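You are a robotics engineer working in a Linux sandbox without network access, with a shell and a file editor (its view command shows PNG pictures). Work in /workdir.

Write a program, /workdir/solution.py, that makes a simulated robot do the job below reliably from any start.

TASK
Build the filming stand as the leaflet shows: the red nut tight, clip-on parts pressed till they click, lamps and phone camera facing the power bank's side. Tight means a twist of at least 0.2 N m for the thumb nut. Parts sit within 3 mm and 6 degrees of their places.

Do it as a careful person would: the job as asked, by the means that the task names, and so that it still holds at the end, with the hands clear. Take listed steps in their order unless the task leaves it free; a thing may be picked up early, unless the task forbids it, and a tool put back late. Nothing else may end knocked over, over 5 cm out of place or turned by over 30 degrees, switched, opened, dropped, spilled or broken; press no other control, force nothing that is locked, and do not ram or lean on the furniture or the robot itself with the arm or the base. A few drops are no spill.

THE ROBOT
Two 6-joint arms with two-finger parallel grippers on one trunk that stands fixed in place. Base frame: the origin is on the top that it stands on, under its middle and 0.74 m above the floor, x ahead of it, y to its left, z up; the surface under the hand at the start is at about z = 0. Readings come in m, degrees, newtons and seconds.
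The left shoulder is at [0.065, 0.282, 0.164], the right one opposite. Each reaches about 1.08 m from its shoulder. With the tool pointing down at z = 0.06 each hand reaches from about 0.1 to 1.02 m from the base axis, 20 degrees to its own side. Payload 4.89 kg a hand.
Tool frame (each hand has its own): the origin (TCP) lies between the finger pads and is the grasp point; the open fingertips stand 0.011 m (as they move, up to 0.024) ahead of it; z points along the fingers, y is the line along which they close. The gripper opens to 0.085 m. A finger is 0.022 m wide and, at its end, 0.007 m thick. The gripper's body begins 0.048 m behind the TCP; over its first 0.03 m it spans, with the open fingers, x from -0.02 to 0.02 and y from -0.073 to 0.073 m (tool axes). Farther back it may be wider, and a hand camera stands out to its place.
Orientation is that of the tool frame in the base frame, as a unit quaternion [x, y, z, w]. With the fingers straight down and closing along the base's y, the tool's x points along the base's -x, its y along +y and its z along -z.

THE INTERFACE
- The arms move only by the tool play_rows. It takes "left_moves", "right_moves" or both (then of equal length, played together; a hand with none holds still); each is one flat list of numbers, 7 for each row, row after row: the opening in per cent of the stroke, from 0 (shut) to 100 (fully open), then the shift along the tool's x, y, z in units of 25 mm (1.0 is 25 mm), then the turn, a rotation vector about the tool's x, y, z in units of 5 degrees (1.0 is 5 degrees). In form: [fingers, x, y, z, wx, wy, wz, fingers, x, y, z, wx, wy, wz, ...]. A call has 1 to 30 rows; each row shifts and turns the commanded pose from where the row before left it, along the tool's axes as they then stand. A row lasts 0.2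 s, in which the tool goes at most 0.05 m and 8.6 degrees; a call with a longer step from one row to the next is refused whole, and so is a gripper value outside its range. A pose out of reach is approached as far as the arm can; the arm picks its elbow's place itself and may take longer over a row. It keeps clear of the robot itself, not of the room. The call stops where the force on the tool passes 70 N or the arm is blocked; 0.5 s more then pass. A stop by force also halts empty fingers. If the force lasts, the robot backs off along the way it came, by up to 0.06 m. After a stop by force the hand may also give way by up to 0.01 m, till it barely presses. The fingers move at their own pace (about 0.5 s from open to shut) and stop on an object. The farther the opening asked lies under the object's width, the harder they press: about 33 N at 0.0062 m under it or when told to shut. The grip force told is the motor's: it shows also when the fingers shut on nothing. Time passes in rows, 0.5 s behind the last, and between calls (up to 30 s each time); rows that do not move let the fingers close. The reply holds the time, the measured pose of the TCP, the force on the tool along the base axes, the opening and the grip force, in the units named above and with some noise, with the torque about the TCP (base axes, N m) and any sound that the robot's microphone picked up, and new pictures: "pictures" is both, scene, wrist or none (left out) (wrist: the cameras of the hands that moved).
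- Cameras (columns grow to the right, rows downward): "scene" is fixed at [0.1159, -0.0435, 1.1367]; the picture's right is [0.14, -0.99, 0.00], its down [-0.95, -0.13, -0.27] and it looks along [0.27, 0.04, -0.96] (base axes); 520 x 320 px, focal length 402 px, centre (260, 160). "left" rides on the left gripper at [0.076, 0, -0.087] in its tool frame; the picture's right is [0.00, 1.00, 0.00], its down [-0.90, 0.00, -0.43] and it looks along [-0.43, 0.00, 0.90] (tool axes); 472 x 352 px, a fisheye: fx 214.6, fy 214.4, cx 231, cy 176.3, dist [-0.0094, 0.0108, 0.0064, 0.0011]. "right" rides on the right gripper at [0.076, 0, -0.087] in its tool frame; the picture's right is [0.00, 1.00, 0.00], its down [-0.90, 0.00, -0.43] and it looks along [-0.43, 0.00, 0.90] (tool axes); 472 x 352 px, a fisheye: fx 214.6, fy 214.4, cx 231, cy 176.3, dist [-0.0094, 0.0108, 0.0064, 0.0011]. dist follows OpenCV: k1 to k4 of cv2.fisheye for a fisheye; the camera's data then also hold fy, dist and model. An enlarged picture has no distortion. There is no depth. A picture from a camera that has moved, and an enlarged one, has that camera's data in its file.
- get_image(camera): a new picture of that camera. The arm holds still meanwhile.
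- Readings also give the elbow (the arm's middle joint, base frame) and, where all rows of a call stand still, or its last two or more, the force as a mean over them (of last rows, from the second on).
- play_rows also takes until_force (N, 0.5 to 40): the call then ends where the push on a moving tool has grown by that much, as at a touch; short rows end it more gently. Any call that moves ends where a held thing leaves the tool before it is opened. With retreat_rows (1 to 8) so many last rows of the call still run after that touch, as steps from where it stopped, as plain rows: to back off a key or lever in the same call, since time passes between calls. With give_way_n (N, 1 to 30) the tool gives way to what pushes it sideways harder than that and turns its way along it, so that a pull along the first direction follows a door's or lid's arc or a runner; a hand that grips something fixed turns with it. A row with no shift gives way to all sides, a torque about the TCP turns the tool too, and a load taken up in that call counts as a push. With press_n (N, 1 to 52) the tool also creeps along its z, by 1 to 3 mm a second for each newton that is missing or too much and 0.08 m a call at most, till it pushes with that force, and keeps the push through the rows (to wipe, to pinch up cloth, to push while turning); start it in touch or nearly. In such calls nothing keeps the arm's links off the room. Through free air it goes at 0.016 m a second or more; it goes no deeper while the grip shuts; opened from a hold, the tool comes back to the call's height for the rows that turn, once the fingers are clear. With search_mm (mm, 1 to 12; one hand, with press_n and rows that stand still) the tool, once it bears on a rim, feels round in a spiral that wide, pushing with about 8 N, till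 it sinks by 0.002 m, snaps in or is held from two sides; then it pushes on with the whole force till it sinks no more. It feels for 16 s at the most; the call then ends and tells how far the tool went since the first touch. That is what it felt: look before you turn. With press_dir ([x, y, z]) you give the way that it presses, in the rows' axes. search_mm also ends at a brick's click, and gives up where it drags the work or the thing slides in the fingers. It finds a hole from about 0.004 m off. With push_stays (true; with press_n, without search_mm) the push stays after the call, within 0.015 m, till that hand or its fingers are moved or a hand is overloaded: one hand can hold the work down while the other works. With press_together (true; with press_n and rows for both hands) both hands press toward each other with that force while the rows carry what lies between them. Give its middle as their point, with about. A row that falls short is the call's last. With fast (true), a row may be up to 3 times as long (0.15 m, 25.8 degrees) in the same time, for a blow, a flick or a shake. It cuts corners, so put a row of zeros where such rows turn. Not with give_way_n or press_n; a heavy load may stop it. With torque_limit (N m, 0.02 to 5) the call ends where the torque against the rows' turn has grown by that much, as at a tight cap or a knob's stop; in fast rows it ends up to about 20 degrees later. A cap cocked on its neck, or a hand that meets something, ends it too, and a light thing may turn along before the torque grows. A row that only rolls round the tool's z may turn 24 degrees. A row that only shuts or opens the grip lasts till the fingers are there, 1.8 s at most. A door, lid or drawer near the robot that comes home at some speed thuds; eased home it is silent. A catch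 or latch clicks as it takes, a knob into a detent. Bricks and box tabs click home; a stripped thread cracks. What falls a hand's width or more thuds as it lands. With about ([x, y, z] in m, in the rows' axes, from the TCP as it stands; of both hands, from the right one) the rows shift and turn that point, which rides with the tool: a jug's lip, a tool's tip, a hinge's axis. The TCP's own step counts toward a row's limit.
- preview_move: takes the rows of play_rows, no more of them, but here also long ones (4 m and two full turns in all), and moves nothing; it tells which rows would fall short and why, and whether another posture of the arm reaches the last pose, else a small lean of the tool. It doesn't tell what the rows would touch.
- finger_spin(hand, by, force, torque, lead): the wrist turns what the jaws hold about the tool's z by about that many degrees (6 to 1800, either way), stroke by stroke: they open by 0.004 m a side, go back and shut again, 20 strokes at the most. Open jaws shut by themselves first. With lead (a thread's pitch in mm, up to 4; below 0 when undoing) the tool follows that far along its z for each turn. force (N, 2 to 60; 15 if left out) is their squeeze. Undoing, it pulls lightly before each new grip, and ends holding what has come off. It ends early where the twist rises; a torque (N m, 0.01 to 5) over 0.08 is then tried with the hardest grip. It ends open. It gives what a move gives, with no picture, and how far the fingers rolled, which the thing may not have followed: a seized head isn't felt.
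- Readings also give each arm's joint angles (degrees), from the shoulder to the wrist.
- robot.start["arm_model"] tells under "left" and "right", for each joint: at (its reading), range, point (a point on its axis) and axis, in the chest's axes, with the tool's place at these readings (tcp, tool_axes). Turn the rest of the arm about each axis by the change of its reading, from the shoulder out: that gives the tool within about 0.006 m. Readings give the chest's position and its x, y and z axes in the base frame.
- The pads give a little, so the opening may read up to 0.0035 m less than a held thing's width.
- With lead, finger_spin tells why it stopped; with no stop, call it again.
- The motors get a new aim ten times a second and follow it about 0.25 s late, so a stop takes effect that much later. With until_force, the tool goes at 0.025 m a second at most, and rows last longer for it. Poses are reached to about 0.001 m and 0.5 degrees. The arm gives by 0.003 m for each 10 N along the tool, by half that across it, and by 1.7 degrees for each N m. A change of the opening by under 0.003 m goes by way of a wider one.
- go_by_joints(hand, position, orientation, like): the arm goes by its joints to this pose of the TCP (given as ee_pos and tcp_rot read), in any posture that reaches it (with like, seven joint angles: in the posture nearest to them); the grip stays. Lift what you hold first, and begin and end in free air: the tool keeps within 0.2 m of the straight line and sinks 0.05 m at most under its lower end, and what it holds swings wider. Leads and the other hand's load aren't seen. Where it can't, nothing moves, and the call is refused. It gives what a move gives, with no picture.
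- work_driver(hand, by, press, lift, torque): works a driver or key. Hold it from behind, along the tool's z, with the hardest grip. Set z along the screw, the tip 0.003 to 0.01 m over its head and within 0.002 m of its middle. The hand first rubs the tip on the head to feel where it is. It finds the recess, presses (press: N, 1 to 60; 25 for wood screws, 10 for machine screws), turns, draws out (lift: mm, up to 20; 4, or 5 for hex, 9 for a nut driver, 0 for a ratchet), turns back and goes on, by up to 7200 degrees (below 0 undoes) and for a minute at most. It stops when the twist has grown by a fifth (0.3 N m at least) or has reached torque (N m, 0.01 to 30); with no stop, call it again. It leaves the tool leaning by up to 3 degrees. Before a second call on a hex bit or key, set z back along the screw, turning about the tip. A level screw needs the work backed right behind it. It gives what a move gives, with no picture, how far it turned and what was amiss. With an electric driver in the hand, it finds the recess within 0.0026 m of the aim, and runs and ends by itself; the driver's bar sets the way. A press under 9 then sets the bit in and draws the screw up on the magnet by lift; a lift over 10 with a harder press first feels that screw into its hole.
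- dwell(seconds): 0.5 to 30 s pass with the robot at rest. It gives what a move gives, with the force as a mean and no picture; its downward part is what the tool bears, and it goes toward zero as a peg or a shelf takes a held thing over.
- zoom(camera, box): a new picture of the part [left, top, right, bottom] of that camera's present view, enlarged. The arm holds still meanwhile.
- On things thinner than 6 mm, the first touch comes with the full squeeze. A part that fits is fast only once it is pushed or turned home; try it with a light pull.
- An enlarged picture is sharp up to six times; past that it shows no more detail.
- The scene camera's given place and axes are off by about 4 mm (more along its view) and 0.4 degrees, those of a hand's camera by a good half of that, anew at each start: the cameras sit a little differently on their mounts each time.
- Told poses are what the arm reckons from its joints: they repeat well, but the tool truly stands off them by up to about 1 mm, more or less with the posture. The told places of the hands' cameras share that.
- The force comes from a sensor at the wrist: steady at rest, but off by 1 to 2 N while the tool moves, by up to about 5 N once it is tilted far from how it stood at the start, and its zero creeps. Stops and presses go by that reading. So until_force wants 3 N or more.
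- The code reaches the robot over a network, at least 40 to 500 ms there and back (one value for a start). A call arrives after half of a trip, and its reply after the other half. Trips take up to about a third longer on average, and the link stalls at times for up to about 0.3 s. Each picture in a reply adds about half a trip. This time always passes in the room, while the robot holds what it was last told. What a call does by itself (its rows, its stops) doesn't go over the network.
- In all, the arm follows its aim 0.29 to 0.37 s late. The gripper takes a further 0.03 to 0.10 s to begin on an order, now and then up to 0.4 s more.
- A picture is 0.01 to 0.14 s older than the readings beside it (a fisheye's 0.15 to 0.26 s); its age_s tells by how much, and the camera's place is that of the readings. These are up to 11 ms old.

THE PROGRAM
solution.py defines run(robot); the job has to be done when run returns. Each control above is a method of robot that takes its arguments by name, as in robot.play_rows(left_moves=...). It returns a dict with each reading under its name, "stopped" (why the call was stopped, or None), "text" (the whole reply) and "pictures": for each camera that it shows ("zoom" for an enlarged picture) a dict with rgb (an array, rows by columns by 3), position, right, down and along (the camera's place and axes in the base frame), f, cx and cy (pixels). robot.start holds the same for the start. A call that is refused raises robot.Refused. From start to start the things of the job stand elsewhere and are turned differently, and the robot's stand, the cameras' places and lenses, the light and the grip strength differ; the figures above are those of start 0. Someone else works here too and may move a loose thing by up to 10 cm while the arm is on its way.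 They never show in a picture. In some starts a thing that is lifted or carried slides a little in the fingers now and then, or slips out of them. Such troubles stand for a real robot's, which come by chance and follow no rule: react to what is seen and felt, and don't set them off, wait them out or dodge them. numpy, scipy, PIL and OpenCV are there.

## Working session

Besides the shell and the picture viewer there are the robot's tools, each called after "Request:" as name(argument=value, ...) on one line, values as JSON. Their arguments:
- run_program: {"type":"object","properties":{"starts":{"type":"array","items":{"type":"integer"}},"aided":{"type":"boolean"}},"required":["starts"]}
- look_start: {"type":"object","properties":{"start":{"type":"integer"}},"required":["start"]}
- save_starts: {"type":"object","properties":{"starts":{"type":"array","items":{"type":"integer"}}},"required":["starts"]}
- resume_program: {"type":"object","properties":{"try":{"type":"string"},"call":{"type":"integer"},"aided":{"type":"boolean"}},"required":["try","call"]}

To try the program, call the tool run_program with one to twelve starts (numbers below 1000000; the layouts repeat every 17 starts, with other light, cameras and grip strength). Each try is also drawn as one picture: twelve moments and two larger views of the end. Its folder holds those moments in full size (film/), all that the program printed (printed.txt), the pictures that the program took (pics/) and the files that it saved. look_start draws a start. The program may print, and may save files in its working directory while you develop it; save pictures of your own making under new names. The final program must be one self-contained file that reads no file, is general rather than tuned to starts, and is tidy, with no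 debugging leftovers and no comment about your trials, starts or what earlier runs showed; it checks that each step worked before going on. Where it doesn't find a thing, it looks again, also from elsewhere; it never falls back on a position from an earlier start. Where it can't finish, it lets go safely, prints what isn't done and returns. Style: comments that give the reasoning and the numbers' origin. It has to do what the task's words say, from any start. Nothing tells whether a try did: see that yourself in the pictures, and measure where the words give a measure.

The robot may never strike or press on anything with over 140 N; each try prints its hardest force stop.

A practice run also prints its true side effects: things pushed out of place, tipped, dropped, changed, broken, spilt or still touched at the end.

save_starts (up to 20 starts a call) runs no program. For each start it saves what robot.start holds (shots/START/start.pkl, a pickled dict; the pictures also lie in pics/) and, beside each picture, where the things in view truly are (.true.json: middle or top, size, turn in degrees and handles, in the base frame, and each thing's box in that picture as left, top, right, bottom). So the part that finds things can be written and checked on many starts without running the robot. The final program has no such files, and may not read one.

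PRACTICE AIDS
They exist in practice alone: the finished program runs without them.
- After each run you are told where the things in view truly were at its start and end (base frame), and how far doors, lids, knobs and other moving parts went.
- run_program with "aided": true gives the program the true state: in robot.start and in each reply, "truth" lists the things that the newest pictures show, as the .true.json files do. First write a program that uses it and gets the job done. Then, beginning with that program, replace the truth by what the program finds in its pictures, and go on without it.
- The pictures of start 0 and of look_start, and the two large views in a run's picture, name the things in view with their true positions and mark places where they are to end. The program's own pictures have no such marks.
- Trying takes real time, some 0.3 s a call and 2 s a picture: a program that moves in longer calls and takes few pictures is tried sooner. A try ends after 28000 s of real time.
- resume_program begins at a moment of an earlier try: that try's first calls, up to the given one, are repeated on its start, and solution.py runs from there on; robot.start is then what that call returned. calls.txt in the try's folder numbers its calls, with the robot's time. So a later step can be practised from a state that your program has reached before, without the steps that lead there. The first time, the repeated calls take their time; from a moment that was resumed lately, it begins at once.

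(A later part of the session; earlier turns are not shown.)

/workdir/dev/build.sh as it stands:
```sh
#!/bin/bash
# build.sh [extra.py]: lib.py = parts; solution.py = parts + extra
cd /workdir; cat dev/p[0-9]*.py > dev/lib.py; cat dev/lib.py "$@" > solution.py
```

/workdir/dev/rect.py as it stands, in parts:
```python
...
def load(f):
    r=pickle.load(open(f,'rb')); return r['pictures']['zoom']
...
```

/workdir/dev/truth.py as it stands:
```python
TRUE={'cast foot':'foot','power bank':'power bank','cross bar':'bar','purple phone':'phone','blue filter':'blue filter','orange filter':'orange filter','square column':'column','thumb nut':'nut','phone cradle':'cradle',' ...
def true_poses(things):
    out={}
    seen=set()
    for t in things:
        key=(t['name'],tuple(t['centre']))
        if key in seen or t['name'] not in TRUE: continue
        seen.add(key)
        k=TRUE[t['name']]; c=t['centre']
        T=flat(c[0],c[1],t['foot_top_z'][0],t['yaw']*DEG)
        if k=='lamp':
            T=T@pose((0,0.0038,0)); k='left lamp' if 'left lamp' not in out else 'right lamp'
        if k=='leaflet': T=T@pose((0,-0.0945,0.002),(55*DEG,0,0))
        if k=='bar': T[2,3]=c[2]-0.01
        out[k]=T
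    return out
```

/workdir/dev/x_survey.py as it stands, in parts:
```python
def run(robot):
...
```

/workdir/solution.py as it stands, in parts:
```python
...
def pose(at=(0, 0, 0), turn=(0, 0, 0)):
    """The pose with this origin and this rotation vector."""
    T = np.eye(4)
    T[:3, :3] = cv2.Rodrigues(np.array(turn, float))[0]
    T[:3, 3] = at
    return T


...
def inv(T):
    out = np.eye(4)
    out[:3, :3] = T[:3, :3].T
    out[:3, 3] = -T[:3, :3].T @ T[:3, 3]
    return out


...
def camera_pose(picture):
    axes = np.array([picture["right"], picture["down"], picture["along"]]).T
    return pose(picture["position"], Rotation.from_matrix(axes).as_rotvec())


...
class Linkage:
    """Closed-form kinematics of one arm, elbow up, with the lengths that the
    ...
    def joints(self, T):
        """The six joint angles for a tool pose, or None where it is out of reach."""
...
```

Request:
run_program(starts=[17,18,19,20,21,22,23,24,25], aided=true)

```text
start 17: the program crashed; ended at 17 s after 20 calls; force stops 0; side effects: none; picture: runs/011_start17/film.png
truly, at the start (base frame, m): cast foot middle [0.326, 0.092, 0.02], turned -178.0 degrees; power bank middle [0.317, 0.432, 0.011], turned -46.0 degrees; cross bar middle [0.481, -0.046, 0.022], turned -94.0 degrees; purple phone middle [0.472, 0.379, 0.043], turned -93.0 degrees; blue filter middle [0.414, 0.425, 0.044], turned -93.0 degrees; orange filter middle [0.41, 0.343, 0.044], turned -93.0 degrees; square column middle [0.295, 0.258, 0.064], turned 81.0 degrees; thumb nut middle [0.235, -0.036, 0.006], turned 50.0 degrees; phone cradle middle [0.12, 0.237, 0.016], turned 71.0 degrees; video lamp middle [0.218, -0.382, 0.033], turned 37.0 degrees; video lamp middle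 [0.367, -0.06, 0.033], turned 48.0 degrees; microphone middle [0.355, -0.203, 0.038], turned 62.0 degrees; foam windshield middle [0.186, -0.279, 0.02], turned -81.0 degrees; leaflet middle [0.686, 0.161, 0.133], turned -92.0 degrees; slotted block middle [0.44, 0.345, 0.014], turned -93.0 degrees; bar rest middle [0.481, -0.046, 0.006], turned -94.0 degrees
truly, at the end (base frame, m): cast foot middle [0.326, 0.092, 0.02], turned -178.0 degrees; power bank middle [0.317, 0.432, 0.011], turned -46.0 degrees; cross bar middle [0.481, -0.046, 0.022], turned -94.0 degrees; purple phone middle [0.472, 0.379, 0.043], turned -93.0 degrees; blue filter middle [0.414, 0.425, 0.044], turned -93.0 degrees; orange filter middle [0.41, 0.343, 0.044], turned -93.0 degrees; square column middle [0.295, 0.258, 0.064], turned 81.0 degrees; thumb nut middle [0.235, -0.036, 0.006], turned 50.0 degrees; phone cradle middle [0.12, 0.237, 0.016], turned 71.0 degrees; video lamp middle [0.218, -0.382, 0.033], turned 37.0 degrees; video lamp middle [0.367, -0.06, 0.033], turned 48.0 degrees; microphone middle [0.355, -0.203, 0.038], turned 62.0 degrees; foam windshield middle [0.186, -0.279, 0.02], turned -81.0 degrees; slotted block middle [0.44, 0.345, 0.014], turned -93.0 degrees; leaflet middle [0.686, 0.161, 0.133], turned -92.0 degrees
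Traceback (most recent call last):
  File "solution.py", line 995, in run
    room.travel(a,aimed((0.28,0.04,0.42) if h=='left' else (0.56,-0.02,0.44)))
    ~~~~~~~~~~~^^^^^^^^^^^^^^^^^^^^^^^^^^^^^^^^^^^^^^^^^^^^^^^^^^^^^^^^^^^^^^^
  File "solution.py", line 904, in travel
    raise Trouble(f"the {arm.hand} arm finds no clear way to {np.round(goal[:3, 3], 2)}")
<run_path>.Trouble: the right arm finds no clear way to [ 0.56 -0.02  0.44]

start 18: the program crashed; ended at 15 s after 20 calls; force stops 0; side effects: none; picture: runs/011_start18/film.png
truly, at the start (base frame, m): cast foot middle [0.221, -0.011, 0.02], turned -112.0 degrees; power bank middle [0.21, 0.339, 0.011], turned 176.0 degrees; cross bar middle [0.461, -0.032, 0.022], turned -92.0 degrees; purple phone middle [0.427, 0.343, 0.043], turned -86.0 degrees; blue filter middle [0.364, 0.382, 0.044], turned -86.0 degrees; orange filter middle [0.369, 0.3, 0.044], turned -86.0 degrees; square column middle [0.496, 0.276, 0.064], turned -154.0 degrees; thumb nut middle [0.545, -0.257, 0.006], turned 92.0 degrees; phone cradle middle [0.375, 0.111, 0.016], turned -132.0 degrees; video lamp middle [0.452, -0.428, 0.033], turned 26.0 degrees; video lamp middle [0.338, -0.382, 0.033], turned 169.0 degrees; microphone middle [0.277, -0.281, 0.038], turned 18.0 degrees; foam windshield middle [0.175, -0.327, 0.02], turned 98.0 degrees; leaflet middle [0.669, 0.025, 0.133], turned -90.0 degrees; bar rest middle [0.461, -0.032, 0.006], turned -92.0 degrees; slotted block middle [0.399, 0.306, 0.014], turned -86.0 degrees
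truly, at the end (base frame, m): cast foot middle [0.221, -0.011, 0.02], turned -112.0 degrees; power bank middle [0.21, 0.339, 0.011], turned 176.0 degrees; cross bar middle [0.461, -0.032, 0.022], turned -92.0 degrees; purple phone middle [0.427, 0.343, 0.043], turned -86.0 degrees; blue filter middle [0.364, 0.382, 0.044], turned -86.0 degrees; orange filter middle [0.369, 0.3, 0.044], turned -86.0 degrees; square column middle [0.496, 0.276, 0.064], turned -154.0 degrees; thumb nut middle [0.545, -0.257, 0.006], turned 92.0 degrees; phone cradle middle [0.375, 0.111, 0.016], turned -132.0 degrees; video lamp middle [0.452, -0.428, 0.033], turned 26.0 degrees; video lamp middle [0.338, -0.382, 0.033], turned 169.0 degrees; microphone middle [0.277, -0.281, 0.038], turned 18.0 degrees; foam windshield middle [0.175, -0.327, 0.02], turned 98.0 degrees
Traceback (most recent call last):
  File "solution.py", line 995, in run
    room.travel(a,aimed((0.28,0.04,0.42) if h=='left' else (0.56,-0.02,0.44)))
    ~~~~~~~~~~~^^^^^^^^^^^^^^^^^^^^^^^^^^^^^^^^^^^^^^^^^^^^^^^^^^^^^^^^^^^^^^^
  File "solution.py", line 904, in travel
    raise Trouble(f"the {arm.hand} arm finds no clear way to {np.round(goal[:3, 3], 2)}")
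<run_path>.Trouble: the right arm finds no clear way to [ 0.56 -0.02  0.44]

start 19: the program crashed; ended at 14 s after 20 calls; force stops 0; side effects: none; picture: runs/011_start19/film.png
truly, at the start (base frame, m): cast foot middle [0.346, -0.03, 0.02], turned 94.0 degrees; power bank middle [0.113, -0.029, 0.011], turned -70.0 degrees; cross bar middle [0.407, -0.187, 0.019], turned 179.0 degrees; purple phone middle [0.44, 0.282, 0.043], turned -94.0 degrees; blue filter middle [0.384, 0.329, 0.044], turned -94.0 degrees; orange filter middle [0.378, 0.247, 0.044], turned -94.0 degrees; square column middle [0.537, 0.242, 0.064], turned 165.0 degrees; thumb nut middle [0.191, 0.042, 0.006], turned -41.0 degrees; phone cradle middle [0.174, 0.299, 0.016], turned -150.0 degrees; video lamp middle [0.426, -0.329, 0.033], turned 18.0 degrees; video lamp middle [0.32, -0.503, 0.033], turned 137.0 degrees; microphone middle [0.145, -0.32, 0.038], turned 12.0 degrees; foam windshield middle [0.168, -0.229, 0.02], turned 53.0 degrees; leaflet middle [0.695, -0.117, 0.133], turned -86.0 degrees; slotted block middle [0.408, 0.249, 0.014], turned -94.0 degrees; bar rest middle [0.484, -0.088, 0.006], turned -91.0 degrees
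truly, at the end (base frame, m): cast foot middle [0.346, -0.03, 0.02], turned 94.0 degrees; power bank middle [0.113, -0.029, 0.011], turned -70.0 degrees; cross bar middle [0.407, -0.187, 0.019], turned 179.0 degrees; purple phone middle [0.44, 0.282, 0.043], turned -94.0 degrees; blue filter middle [0.384, 0.329, 0.044], turned -94.0 degrees; orange filter middle [0.378, 0.247, 0.044], turned -94.0 degrees; square column middle [0.537, 0.242, 0.064], turned 165.0 degrees; thumb nut middle [0.191, 0.042, 0.006], turned -41.0 degrees; phone cradle middle [0.174, 0.299, 0.016], turned -150.0 degrees; video lamp middle [0.426, -0.329, 0.033], turned 18.0 degrees; video lamp middle [0.32, -0.503, 0.033], turned 137.0 degrees; microphone middle [0.145, -0.32, 0.038], turned 12.0 degrees; foam windshield middle [0.168, -0.229, 0.02], turned 53.0 degrees; slotted block middle [0.408, 0.249, 0.014], turned -94.0 degrees; leaflet middle [0.695, -0.117, 0.133], turned -86.0 degrees
Traceback (most recent call last):
  File "solution.py", line 995, in run
    room.travel(a,aimed((0.28,0.04,0.42) if h=='left' else (0.56,-0.02,0.44)))
    ~~~~~~~~~~~^^^^^^^^^^^^^^^^^^^^^^^^^^^^^^^^^^^^^^^^^^^^^^^^^^^^^^^^^^^^^^^
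  File "solution.py", line 904, in travel
    raise Trouble(f"the {arm.hand} arm finds no clear way to {np.round(goal[:3, 3], 2)}")
<run_path>.Trouble: the right arm finds no clear way to [ 0.56 -0.02  0.44]

start 20: the program crashed; ended at 14 s after 20 calls; force stops 0; side effects: none; picture: runs/011_start20/film.png
truly, at the start (base frame, m): cast foot middle [0.229, -0.072, 0.02], turned 83.0 degrees; power bank middle [0.214, 0.311, 0.011], turned -8.0 degrees; cross bar middle [0.432, -0.139, 0.018], turned 71.0 degrees; purple phone middle [0.406, 0.297, 0.043], turned -91.0 degrees; blue filter middle [0.347, 0.341, 0.044], turned -91.0 degrees; orange filter middle [0.345, 0.259, 0.044], turned -91.0 degrees; square column middle [0.493, 0.218, 0.064], turned 4.0 degrees; thumb nut middle [0.305, -0.395, 0.006], turned -154.0 degrees; phone cradle middle [0.264, 0.091, 0.016], turned -168.0 degrees; video lamp middle [0.17, -0.279, 0.033], turned -57.0 degrees; video lamp middle [0.43, -0.365, 0.033], turned -35.0 degrees; microphone middle [0.32, -0.304, 0.038], turned -81.0 degrees; foam windshield middle [0.496, -0.388, 0.02], turned -8.0 degrees; leaflet middle [0.684, -0.047, 0.133], turned -95.0 degrees; bar rest middle [0.483, -0.157, 0.006], turned -86.0 degrees; slotted block middle [0.375, 0.262, 0.014], turned -91.0 degrees
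truly, at the end (base frame, m): cast foot middle [0.229, -0.072, 0.02], turned 83.0 degrees; power bank middle [0.214, 0.311, 0.011], turned -8.0 degrees; cross bar middle [0.432, -0.139, 0.018], turned 71.0 degrees; purple phone middle [0.406, 0.297, 0.043], turned -91.0 degrees; blue filter middle [0.347, 0.341, 0.044], turned -91.0 degrees; orange filter middle [0.345, 0.259, 0.044], turned -91.0 degrees; square column middle [0.493, 0.218, 0.064], turned 4.0 degrees; thumb nut middle [0.305, -0.395, 0.006], turned -154.0 degrees; phone cradle middle [0.264, 0.091, 0.016], turned -168.0 degrees; video lamp middle [0.17, -0.279, 0.033], turned -57.0 degrees; video lamp middle [0.43, -0.365, 0.033], turned -35.0 degrees; microphone middle [0.32, -0.304, 0.038], turned -81.0 degrees; foam windshield middle [0.496, -0.388, 0.02], turned -8.0 degrees; slotted block middle [0.375, 0.262, 0.014], turned -91.0 degrees
Traceback (most recent call last):
  File "solution.py", line 995, in run
    room.travel(a,aimed((0.28,0.04,0.42) if h=='left' else (0.56,-0.02,0.44)))
    ~~~~~~~~~~~^^^^^^^^^^^^^^^^^^^^^^^^^^^^^^^^^^^^^^^^^^^^^^^^^^^^^^^^^^^^^^^
  File "solution.py", line 904, in travel
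    raise Trouble(f"the {arm.hand} arm finds no clear way to {np.round(goal[:3, 3], 2)}")
<run_path>.Trouble: the right arm finds no clear way to [ 0.56 -0.02  0.44]

start 21: the program crashed; ended at 17 s after 20 calls; force stops 0; side effects: none; picture: runs/011_start21/film.png
truly, at the start (base frame, m): cast foot middle [0.332, -0.026, 0.02], turned -126.0 degrees; power bank middle [0.246, 0.202, 0.011], turned -135.0 degrees; cross bar middle [0.55, 0.123, 0.016], turned -89.0 degrees; purple phone middle [0.447, 0.367, 0.043], turned -82.0 degrees; blue filter middle [0.382, 0.402, 0.044], turned -82.0 degrees; orange filter middle [0.393, 0.321, 0.044], turned -82.0 degrees; square column middle [0.26, 0.308, 0.064], turned -108.0 degrees; thumb nut middle [0.171, 0.087, 0.006], turned 142.0 degrees; phone cradle middle [0.184, 0.475, 0.016], turned -55.0 degrees; video lamp middle [0.145, -0.043, 0.033], turned 84.0 degrees; video lamp middle [0.312, -0.226, 0.033], turned -15.0 degrees; microphone middle [0.409, -0.223, 0.038], turned 103.0 degrees; foam windshield middle [0.545, -0.238, 0.02], turned -2.0 degrees; leaflet middle [0.714, 0.033, 0.133], turned -88.0 degrees; slotted block middle [0.422, 0.329, 0.014], turned -82.0 degrees; bar rest middle [0.49, -0.007, 0.006], turned -90.0 degrees
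truly, at the end (base frame, m): cast foot middle [0.332, -0.026, 0.02], turned -126.0 degrees; power bank middle [0.246, 0.202, 0.011], turned -135.0 degrees; cross bar middle [0.55, 0.123, 0.016], turned -89.0 degrees; purple phone middle [0.447, 0.367, 0.043], turned -82.0 degrees; blue filter middle [0.382, 0.402, 0.044], turned -82.0 degrees; orange filter middle [0.393, 0.321, 0.044], turned -82.0 degrees; square column middle [0.26, 0.308, 0.064], turned -108.0 degrees; thumb nut middle [0.171, 0.087, 0.006], turned 142.0 degrees; phone cradle middle [0.184, 0.475, 0.016], turned -55.0 degrees; video lamp middle [0.145, -0.043, 0.033], turned 84.0 degrees; video lamp middle [0.312, -0.226, 0.033], turned -15.0 degrees; microphone middle [0.409, -0.223, 0.038], turned 103.0 degrees; foam windshield middle [0.545, -0.238, 0.02], turned -2.0 degrees; slotted block middle [0.422, 0.329, 0.014], turned -82.0 degrees
Traceback (most recent call last):
  File "solution.py", line 995, in run
    room.travel(a,aimed((0.28,0.04,0.42) if h=='left' else (0.56,-0.02,0.44)))
    ~~~~~~~~~~~^^^^^^^^^^^^^^^^^^^^^^^^^^^^^^^^^^^^^^^^^^^^^^^^^^^^^^^^^^^^^^^
  File "solution.py", line 904, in travel
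    raise Trouble(f"the {arm.hand} arm finds no clear way to {np.round(goal[:3, 3], 2)}")
<run_path>.Trouble: the right arm finds no clear way to [ 0.56 -0.02  0.44]

start 22: the program crashed; ended at 14 s after 20 calls; force stops 0; side effects: none; picture: runs/011_start22/film.png
truly, at the start (base frame, m): cast foot middle [0.349, 0.03, 0.02], turned -99.0 degrees; power bank middle [0.301, 0.171, 0.011], turned -178.0 degrees; cross bar middle [0.503, -0.117, 0.022], turned -100.0 degrees; purple phone middle [0.453, 0.332, 0.043], turned -89.0 degrees; blue filter middle [0.393, 0.374, 0.044], turned -89.0 degrees; orange filter middle [0.394, 0.292, 0.044], turned -89.0 degrees; square column middle [0.545, 0.317, 0.064], turned -172.0 degrees; thumb nut middle [0.329, -0.111, 0.006], turned 137.0 degrees; phone cradle middle [0.322, 0.26, 0.016], turned 102.0 degrees; video lamp middle [0.316, -0.301, 0.033], turned -157.0 degrees; video lamp middle [0.218, -0.415, 0.033], turned -66.0 degrees; microphone middle [0.41, -0.258, 0.038], turned -112.0 degrees; foam windshield middle [0.367, -0.197, 0.02], turned 121.0 degrees; bar rest middle [0.503, -0.117, 0.006], turned -100.0 degrees; leaflet middle [0.684, 0.019, 0.133], turned -93.0 degrees; slotted block middle [0.424, 0.296, 0.014], turned -89.0 degrees
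truly, at the end (base frame, m): cast foot middle [0.349, 0.03, 0.02], turned -99.0 degrees; power bank middle [0.301, 0.171, 0.011], turned -178.0 degrees; cross bar middle [0.503, -0.117, 0.022], turned -100.0 degrees; purple phone middle [0.453, 0.332, 0.043], turned -89.0 degrees; blue filter middle [0.393, 0.374, 0.044], turned -89.0 degrees; orange filter middle [0.394, 0.292, 0.044], turned -89.0 degrees; square column middle [0.545, 0.317, 0.064], turned -172.0 degrees; thumb nut middle [0.329, -0.111, 0.006], turned 137.0 degrees; phone cradle middle [0.322, 0.26, 0.016], turned 102.0 degrees; video lamp middle [0.316, -0.301, 0.033], turned -157.0 degrees; video lamp middle [0.218, -0.415, 0.033], turned -66.0 degrees; microphone middle [0.41, -0.258, 0.038], turned -112.0 degrees; foam windshield middle [0.367, -0.197, 0.02], turned 121.0 degrees; slotted block middle [0.424, 0.296, 0.014], turned -89.0 degrees
Traceback (most recent call last):
  File "solution.py", line 995, in run
    room.travel(a,aimed((0.28,0.04,0.42) if h=='left' else (0.56,-0.02,0.44)))
    ~~~~~~~~~~~^^^^^^^^^^^^^^^^^^^^^^^^^^^^^^^^^^^^^^^^^^^^^^^^^^^^^^^^^^^^^^^
  File "solution.py", line 904, in travel
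    raise Trouble(f"the {arm.hand} arm finds no clear way to {np.round(goal[:3, 3], 2)}")
<run_path>.Trouble: the right arm finds no clear way to [ 0.56 -0.02  0.44]

start 23: the program crashed; ended at 17 s after 20 calls; force stops 0; side effects: none; picture: runs/011_start23/film.png
truly, at the start (base frame, m): cast foot middle [0.301, -0.086, 0.02], turned -85.0 degrees; power bank middle [0.127, -0.05, 0.011], turned 161.0 degrees; cross bar middle [0.44, -0.165, 0.022], turned -89.0 degrees; purple phone middle [0.375, 0.304, 0.043], turned -93.0 degrees; blue filter middle [0.317, 0.35, 0.044], turned -93.0 degrees; orange filter middle [0.313, 0.268, 0.044], turned -93.0 degrees; square column middle [0.48, 0.303, 0.064], turned 177.0 degrees; thumb nut middle [0.261, -0.28, 0.006], turned -140.0 degrees; phone cradle middle [0.121, 0.122, 0.016], turned -8.0 degrees; video lamp middle [0.181, -0.38, 0.033], turned 136.0 degrees; video lamp middle [0.298, -0.355, 0.033], turned 78.0 degrees; microphone middle [0.131, -0.185, 0.038], turned -58.0 degrees; foam windshield middle [0.14, -0.132, 0.02], turned 84.0 degrees; leaflet middle [0.632, 0.053, 0.133], turned -91.0 degrees; slotted block middle [0.343, 0.271, 0.014], turned -93.0 degrees; bar rest middle [0.44, -0.165, 0.006], turned -89.0 degrees
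truly, at the end (base frame, m): cast foot middle [0.301, -0.086, 0.02], turned -85.0 degrees; power bank middle [0.127, -0.05, 0.011], turned 161.0 degrees; cross bar middle [0.44, -0.165, 0.022], turned -89.0 degrees; purple phone middle [0.375, 0.304, 0.043], turned -93.0 degrees; blue filter middle [0.317, 0.35, 0.044], turned -93.0 degrees; orange filter middle [0.313, 0.268, 0.044], turned -93.0 degrees; square column middle [0.48, 0.303, 0.064], turned 177.0 degrees; thumb nut middle [0.261, -0.28, 0.006], turned -140.0 degrees; phone cradle middle [0.121, 0.122, 0.016], turned -8.0 degrees; video lamp middle [0.181, -0.38, 0.033], turned 136.0 degrees; video lamp middle [0.298, -0.355, 0.033], turned 78.0 degrees; microphone middle [0.131, -0.185, 0.038], turned -58.0 degrees; foam windshield middle [0.14, -0.132, 0.02], turned 84.0 degrees; leaflet middle [0.632, 0.053, 0.133], turned -91.0 degrees; slotted block middle [0.343, 0.271, 0.014], turned -93.0 degrees
Traceback (most recent call last):
  File "solution.py", line 995, in run
    room.travel(a,aimed((0.28,0.04,0.42) if h=='left' else (0.56,-0.02,0.44)))
    ~~~~~~~~~~~^^^^^^^^^^^^^^^^^^^^^^^^^^^^^^^^^^^^^^^^^^^^^^^^^^^^^^^^^^^^^^^
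  File "solution.py", line 904, in travel
    raise Trouble(f"the {arm.hand} arm finds no clear way to {np.round(goal[:3, 3], 2)}")
<run_path>.Trouble: the right arm finds no clear way to [ 0.56 -0.02  0.44]

start 24: the program crashed; ended at 15 s after 20 calls; force stops 0; side effects: none; picture: runs/011_start24/film.png
truly, at the start (base frame, m): cast foot middle [0.219, -0.051, 0.02], turned 163.0 degrees; power bank middle [0.287, 0.246, 0.011], turned 76.0 degrees; cross bar middle [0.486, -0.085, 0.022], turned -90.0 degrees; purple phone middle [0.432, 0.258, 0.043], turned -90.0 degrees; blue filter middle [0.372, 0.301, 0.044], turned -90.0 degrees; orange filter middle [0.372, 0.219, 0.044], turned -90.0 degrees; square column middle [0.59, 0.105, 0.064], turned -48.0 degrees; thumb nut middle [0.372, -0.256, 0.006], turned -18.0 degrees; phone cradle middle [0.086, 0.205, 0.016], turned -131.0 degrees; video lamp middle [0.275, -0.45, 0.033], turned -31.0 degrees; video lamp middle [0.258, -0.225, 0.033], turned 43.0 degrees; microphone middle [0.371, -0.074, 0.038], turned 30.0 degrees; foam windshield middle [0.381, -0.157, 0.02], turned 148.0 degrees; leaflet middle [0.666, -0.159, 0.133], turned -97.0 degrees; bar rest middle [0.486, -0.085, 0.006], turned -90.0 degrees; slotted block middle [0.402, 0.223, 0.014], turned -90.0 degrees
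truly, at the end (base frame, m): cast foot middle [0.219, -0.051, 0.02], turned 163.0 degrees; power bank middle [0.287, 0.246, 0.011], turned 76.0 degrees; cross bar middle [0.486, -0.085, 0.022], turned -90.0 degrees; purple phone middle [0.432, 0.258, 0.043], turned -90.0 degrees; blue filter middle [0.372, 0.301, 0.044], turned -90.0 degrees; orange filter middle [0.372, 0.219, 0.044], turned -90.0 degrees; square column middle [0.59, 0.105, 0.064], turned -48.0 degrees; thumb nut middle [0.372, -0.256, 0.006], turned -18.0 degrees; phone cradle middle [0.086, 0.205, 0.016], turned -131.0 degrees; video lamp middle [0.275, -0.45, 0.033], turned -31.0 degrees; video lamp middle [0.258, -0.225, 0.033], turned 43.0 degrees; microphone middle [0.371, -0.074, 0.038], turned 30.0 degrees; foam windshield middle [0.381, -0.157, 0.02], turned 148.0 degrees; leaflet middle [0.666, -0.159, 0.133], turned -97.0 degrees; slotted block middle [0.402, 0.223, 0.014], turned -90.0 degrees
Traceback (most recent call last):
  File "solution.py", line 995, in run
    room.travel(a,aimed((0.28,0.04,0.42) if h=='left' else (0.56,-0.02,0.44)))
    ~~~~~~~~~~~^^^^^^^^^^^^^^^^^^^^^^^^^^^^^^^^^^^^^^^^^^^^^^^^^^^^^^^^^^^^^^^
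  File "solution.py", line 904, in travel
    raise Trouble(f"the {arm.hand} arm finds no clear way to {np.round(goal[:3, 3], 2)}")
<run_path>.Trouble: the right arm finds no clear way to [ 0.56 -0.02  0.44]

start 25: the program crashed; ended at 16 s after 20 calls; force stops 0; side effects: none; picture: runs/011_start25/film.png
truly, at the start (base frame, m): cast foot middle [0.35, 0.049, 0.02], turned -81.0 degrees; power bank middle [0.122, 0.09, 0.011], turned -151.0 degrees; cross bar middle [0.506, -0.01, 0.022], turned -91.0 degrees; purple phone middle [0.443, 0.402, 0.043], turned -72.0 degrees; blue filter middle [0.373, 0.424, 0.044], turned -72.0 degrees; orange filter middle [0.398, 0.346, 0.044], turned -72.0 degrees; square column middle [0.488, 0.262, 0.074], turned 106.0 degrees; thumb nut middle [0.366, -0.376, 0.006], turned -26.0 degrees; phone cradle middle [0.27, 0.364, 0.016], turned 147.0 degrees; video lamp middle [0.299, -0.326, 0.033], turned -141.0 degrees; video lamp middle [0.512, -0.306, 0.033], turned 8.0 degrees; microphone middle [0.391, -0.163, 0.038], turned -1.0 degrees; foam windshield middle [0.232, -0.105, 0.02], turned 99.0 degrees; bar rest middle [0.506, -0.01, 0.006], turned -91.0 degrees; leaflet middle [0.688, 0.112, 0.133], turned -85.0 degrees; slotted block middle [0.425, 0.359, 0.014], turned -72.0 degrees
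truly, at the end (base frame, m): cast foot middle [0.35, 0.049, 0.02], turned -81.0 degrees; power bank middle [0.122, 0.09, 0.011], turned -151.0 degrees; cross bar middle [0.506, -0.01, 0.022], turned -91.0 degrees; purple phone middle [0.443, 0.402, 0.043], turned -72.0 degrees; blue filter middle [0.373, 0.424, 0.044], turned -72.0 degrees; orange filter middle [0.398, 0.346, 0.044], turned -72.0 degrees; square column middle [0.488, 0.262, 0.074], turned 106.0 degrees; thumb nut middle [0.366, -0.376, 0.006], turned -26.0 degrees; phone cradle middle [0.27, 0.364, 0.016], turned 147.0 degrees; video lamp middle [0.299, -0.326, 0.033], turned -141.0 degrees; video lamp middle [0.512, -0.306, 0.033], turned 8.0 degrees; microphone middle [0.391, -0.163, 0.038], turned -1.0 degrees; foam windshield middle [0.232, -0.105, 0.02], turned 99.0 degrees; slotted block middle [0.425, 0.359, 0.014], turned -72.0 degrees
Traceback (most recent call last):
  File "solution.py", line 995, in run
    room.travel(a,aimed((0.28,0.04,0.42) if h=='left' else (0.56,-0.02,0.44)))
    ~~~~~~~~~~~^^^^^^^^^^^^^^^^^^^^^^^^^^^^^^^^^^^^^^^^^^^^^^^^^^^^^^^^^^^^^^^
  File "solution.py", line 904, in travel
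    raise Trouble(f"the {arm.hand} arm finds no clear way to {np.round(goal[:3, 3], 2)}")
<run_path>.Trouble: the right arm finds no clear way to [ 0.56 -0.02  0.44]
```

```bash
cd /workdir && cat > dev/fake.py <<'E'
"""Kinematic stand-in for the robot (no physics, blank pictures) for planning tests."""
import pickle, json, numpy as np
from scipy.spatial.transform import Rotation
def truth_of(s):
    return sum([json.load(open(f'/workdir/shots/{s}/pics/000_{c}.true.json'))['things'] for c in ('scene','left','right')],[])
class Fake:
    class Refused(Exception): pass
    def __init__(self,s,L):
        self.L=L; self.start=pickle.load(open(f'/workdir/shots/{s}/start.pkl','rb')); self.start['truth']=truth_of(s)
        self.state={k:v for k,v in self.start.items() if k.startswith(('left','right'))}
        self.link={h:L.Linkage(self.start,h) for h in L.HANDS}
        self.T={h:L.pose(self.start[h+'_ee_pos'],Rotation.from_quat(self.start[h+'_tcp_rot']).as_rotvec()) for h in L.HANDS}
        self.in_tool={h:L.inv(self.T[h])@L.camera_pose(self.start['pictures'][h]) for h in L.HANDS}
        self.calls=0; self.rows=0; self.width={h:0 for h in L.HANDS}
    def play_rows(self,left_moves=None,right_moves=None,**o):
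        L=self.L; self.calls+=1
        for h,m in (('left',left_moves),('right',right_moves)):
            if m is None: continue
            m=np.array(m).reshape(-1,7); assert len(m)<=30; self.rows+=len(m)
            for r in m:
                assert np.linalg.norm(r[1:4])*0.025<=0.05 and np.linalg.norm(r[4:])*5<=8.6+(16 if abs(r[4:6]).max()<1e-6 else 0),r
                self.T[h]=self.T[h]@L.pose(r[1:4]*0.025,r[4:]*5*L.DEG)
            q=self.link[h].joints(self.T[h]); assert q is not None,self.T[h]
            self.state[h+'_ee_pos']=list(self.T[h][:3,3]); self.state[h+'_tcp_rot']=list(Rotation.from_matrix(self.T[h][:3,:3]).as_quat())
            self.state[h+'_joint angles']=list(np.insert(q,2,0)/L.DEG); self.state[h+'_opening']=max(self.width[h],m[-1,0]/100*0.085)
        return dict(self.state,stopped=None,text='')
    def preview_move(self,**o): return dict(text='every row is in reach')
    def zoom(self,camera,box):
        T=self.T[camera]@self.in_tool[camera]
        return dict(pictures=dict(zoom=dict(rgb=np.zeros((8,8,3),'uint8'),position=T[:3,3],right=T[:3,0],down=T[:3,1],along=T[:3,2],f=300,cx=4,cy=4)))
E
sed -i 's/(0.56,-0.02,0.44)/(0.49,-0.02,0.44)/' dev/x_survey.py && dev/build.sh dev/truth.py dev/x_survey.py && mkdir -p /tmp/w && cd /tmp/w && time python3 - <<'E'
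import sys; sys.path[:0]=['/workdir','/workdir/dev']
import solution as L, fake
for s in range(17):
    r=fake.Fake(s,L); print('--',s)
    try: L.run(r)
    except L.Trouble as e: print(e)
E
rm -rf /workdir/__pycache__
```

```text
-- 0
left [0, 100, -100]
right [0, 100, -100]
-- 1
left [0, 100, -100]
right [0, 100, -100]
-- 2
left [0, 100, -100]
right [0, 100, -100]
-- 3
left [0, 100, -100]
right [0, 100, -100]
-- 4
left [0, 100, -100]
right [0, 100, -100]
-- 5
left [0, 100, -100]
right [0, 100, -100]
-- 6
left [0, 100, -100]
right [0, 100, -100]
-- 7
left [0, 100, -100]
right [0, 100, -100]
-- 8
left [0, 100, -100]
right [0, 100, -100]
-- 9
left [0, 100, -100]
right [0, 100, -100]
-- 10
left [0, 100, -100]
right [0, 100, -100]
-- 11
left [0, 100, -100]
right [0, 100, -100]
-- 12
left [0, 100, -100]
right [0, 100, -100]
-- 13
left [0, 100, -100]
right [0, 100, -100]
-- 14
left [0, 100, -100]
right [0, 100, -100]
-- 15
left [0, 100, -100]
right [0, 100, -100]
-- 16
left [0, 100, -100]
right [0, 100, -100]
real	0m7.219s
user	0m7.222s
sys	0m0.159s
```

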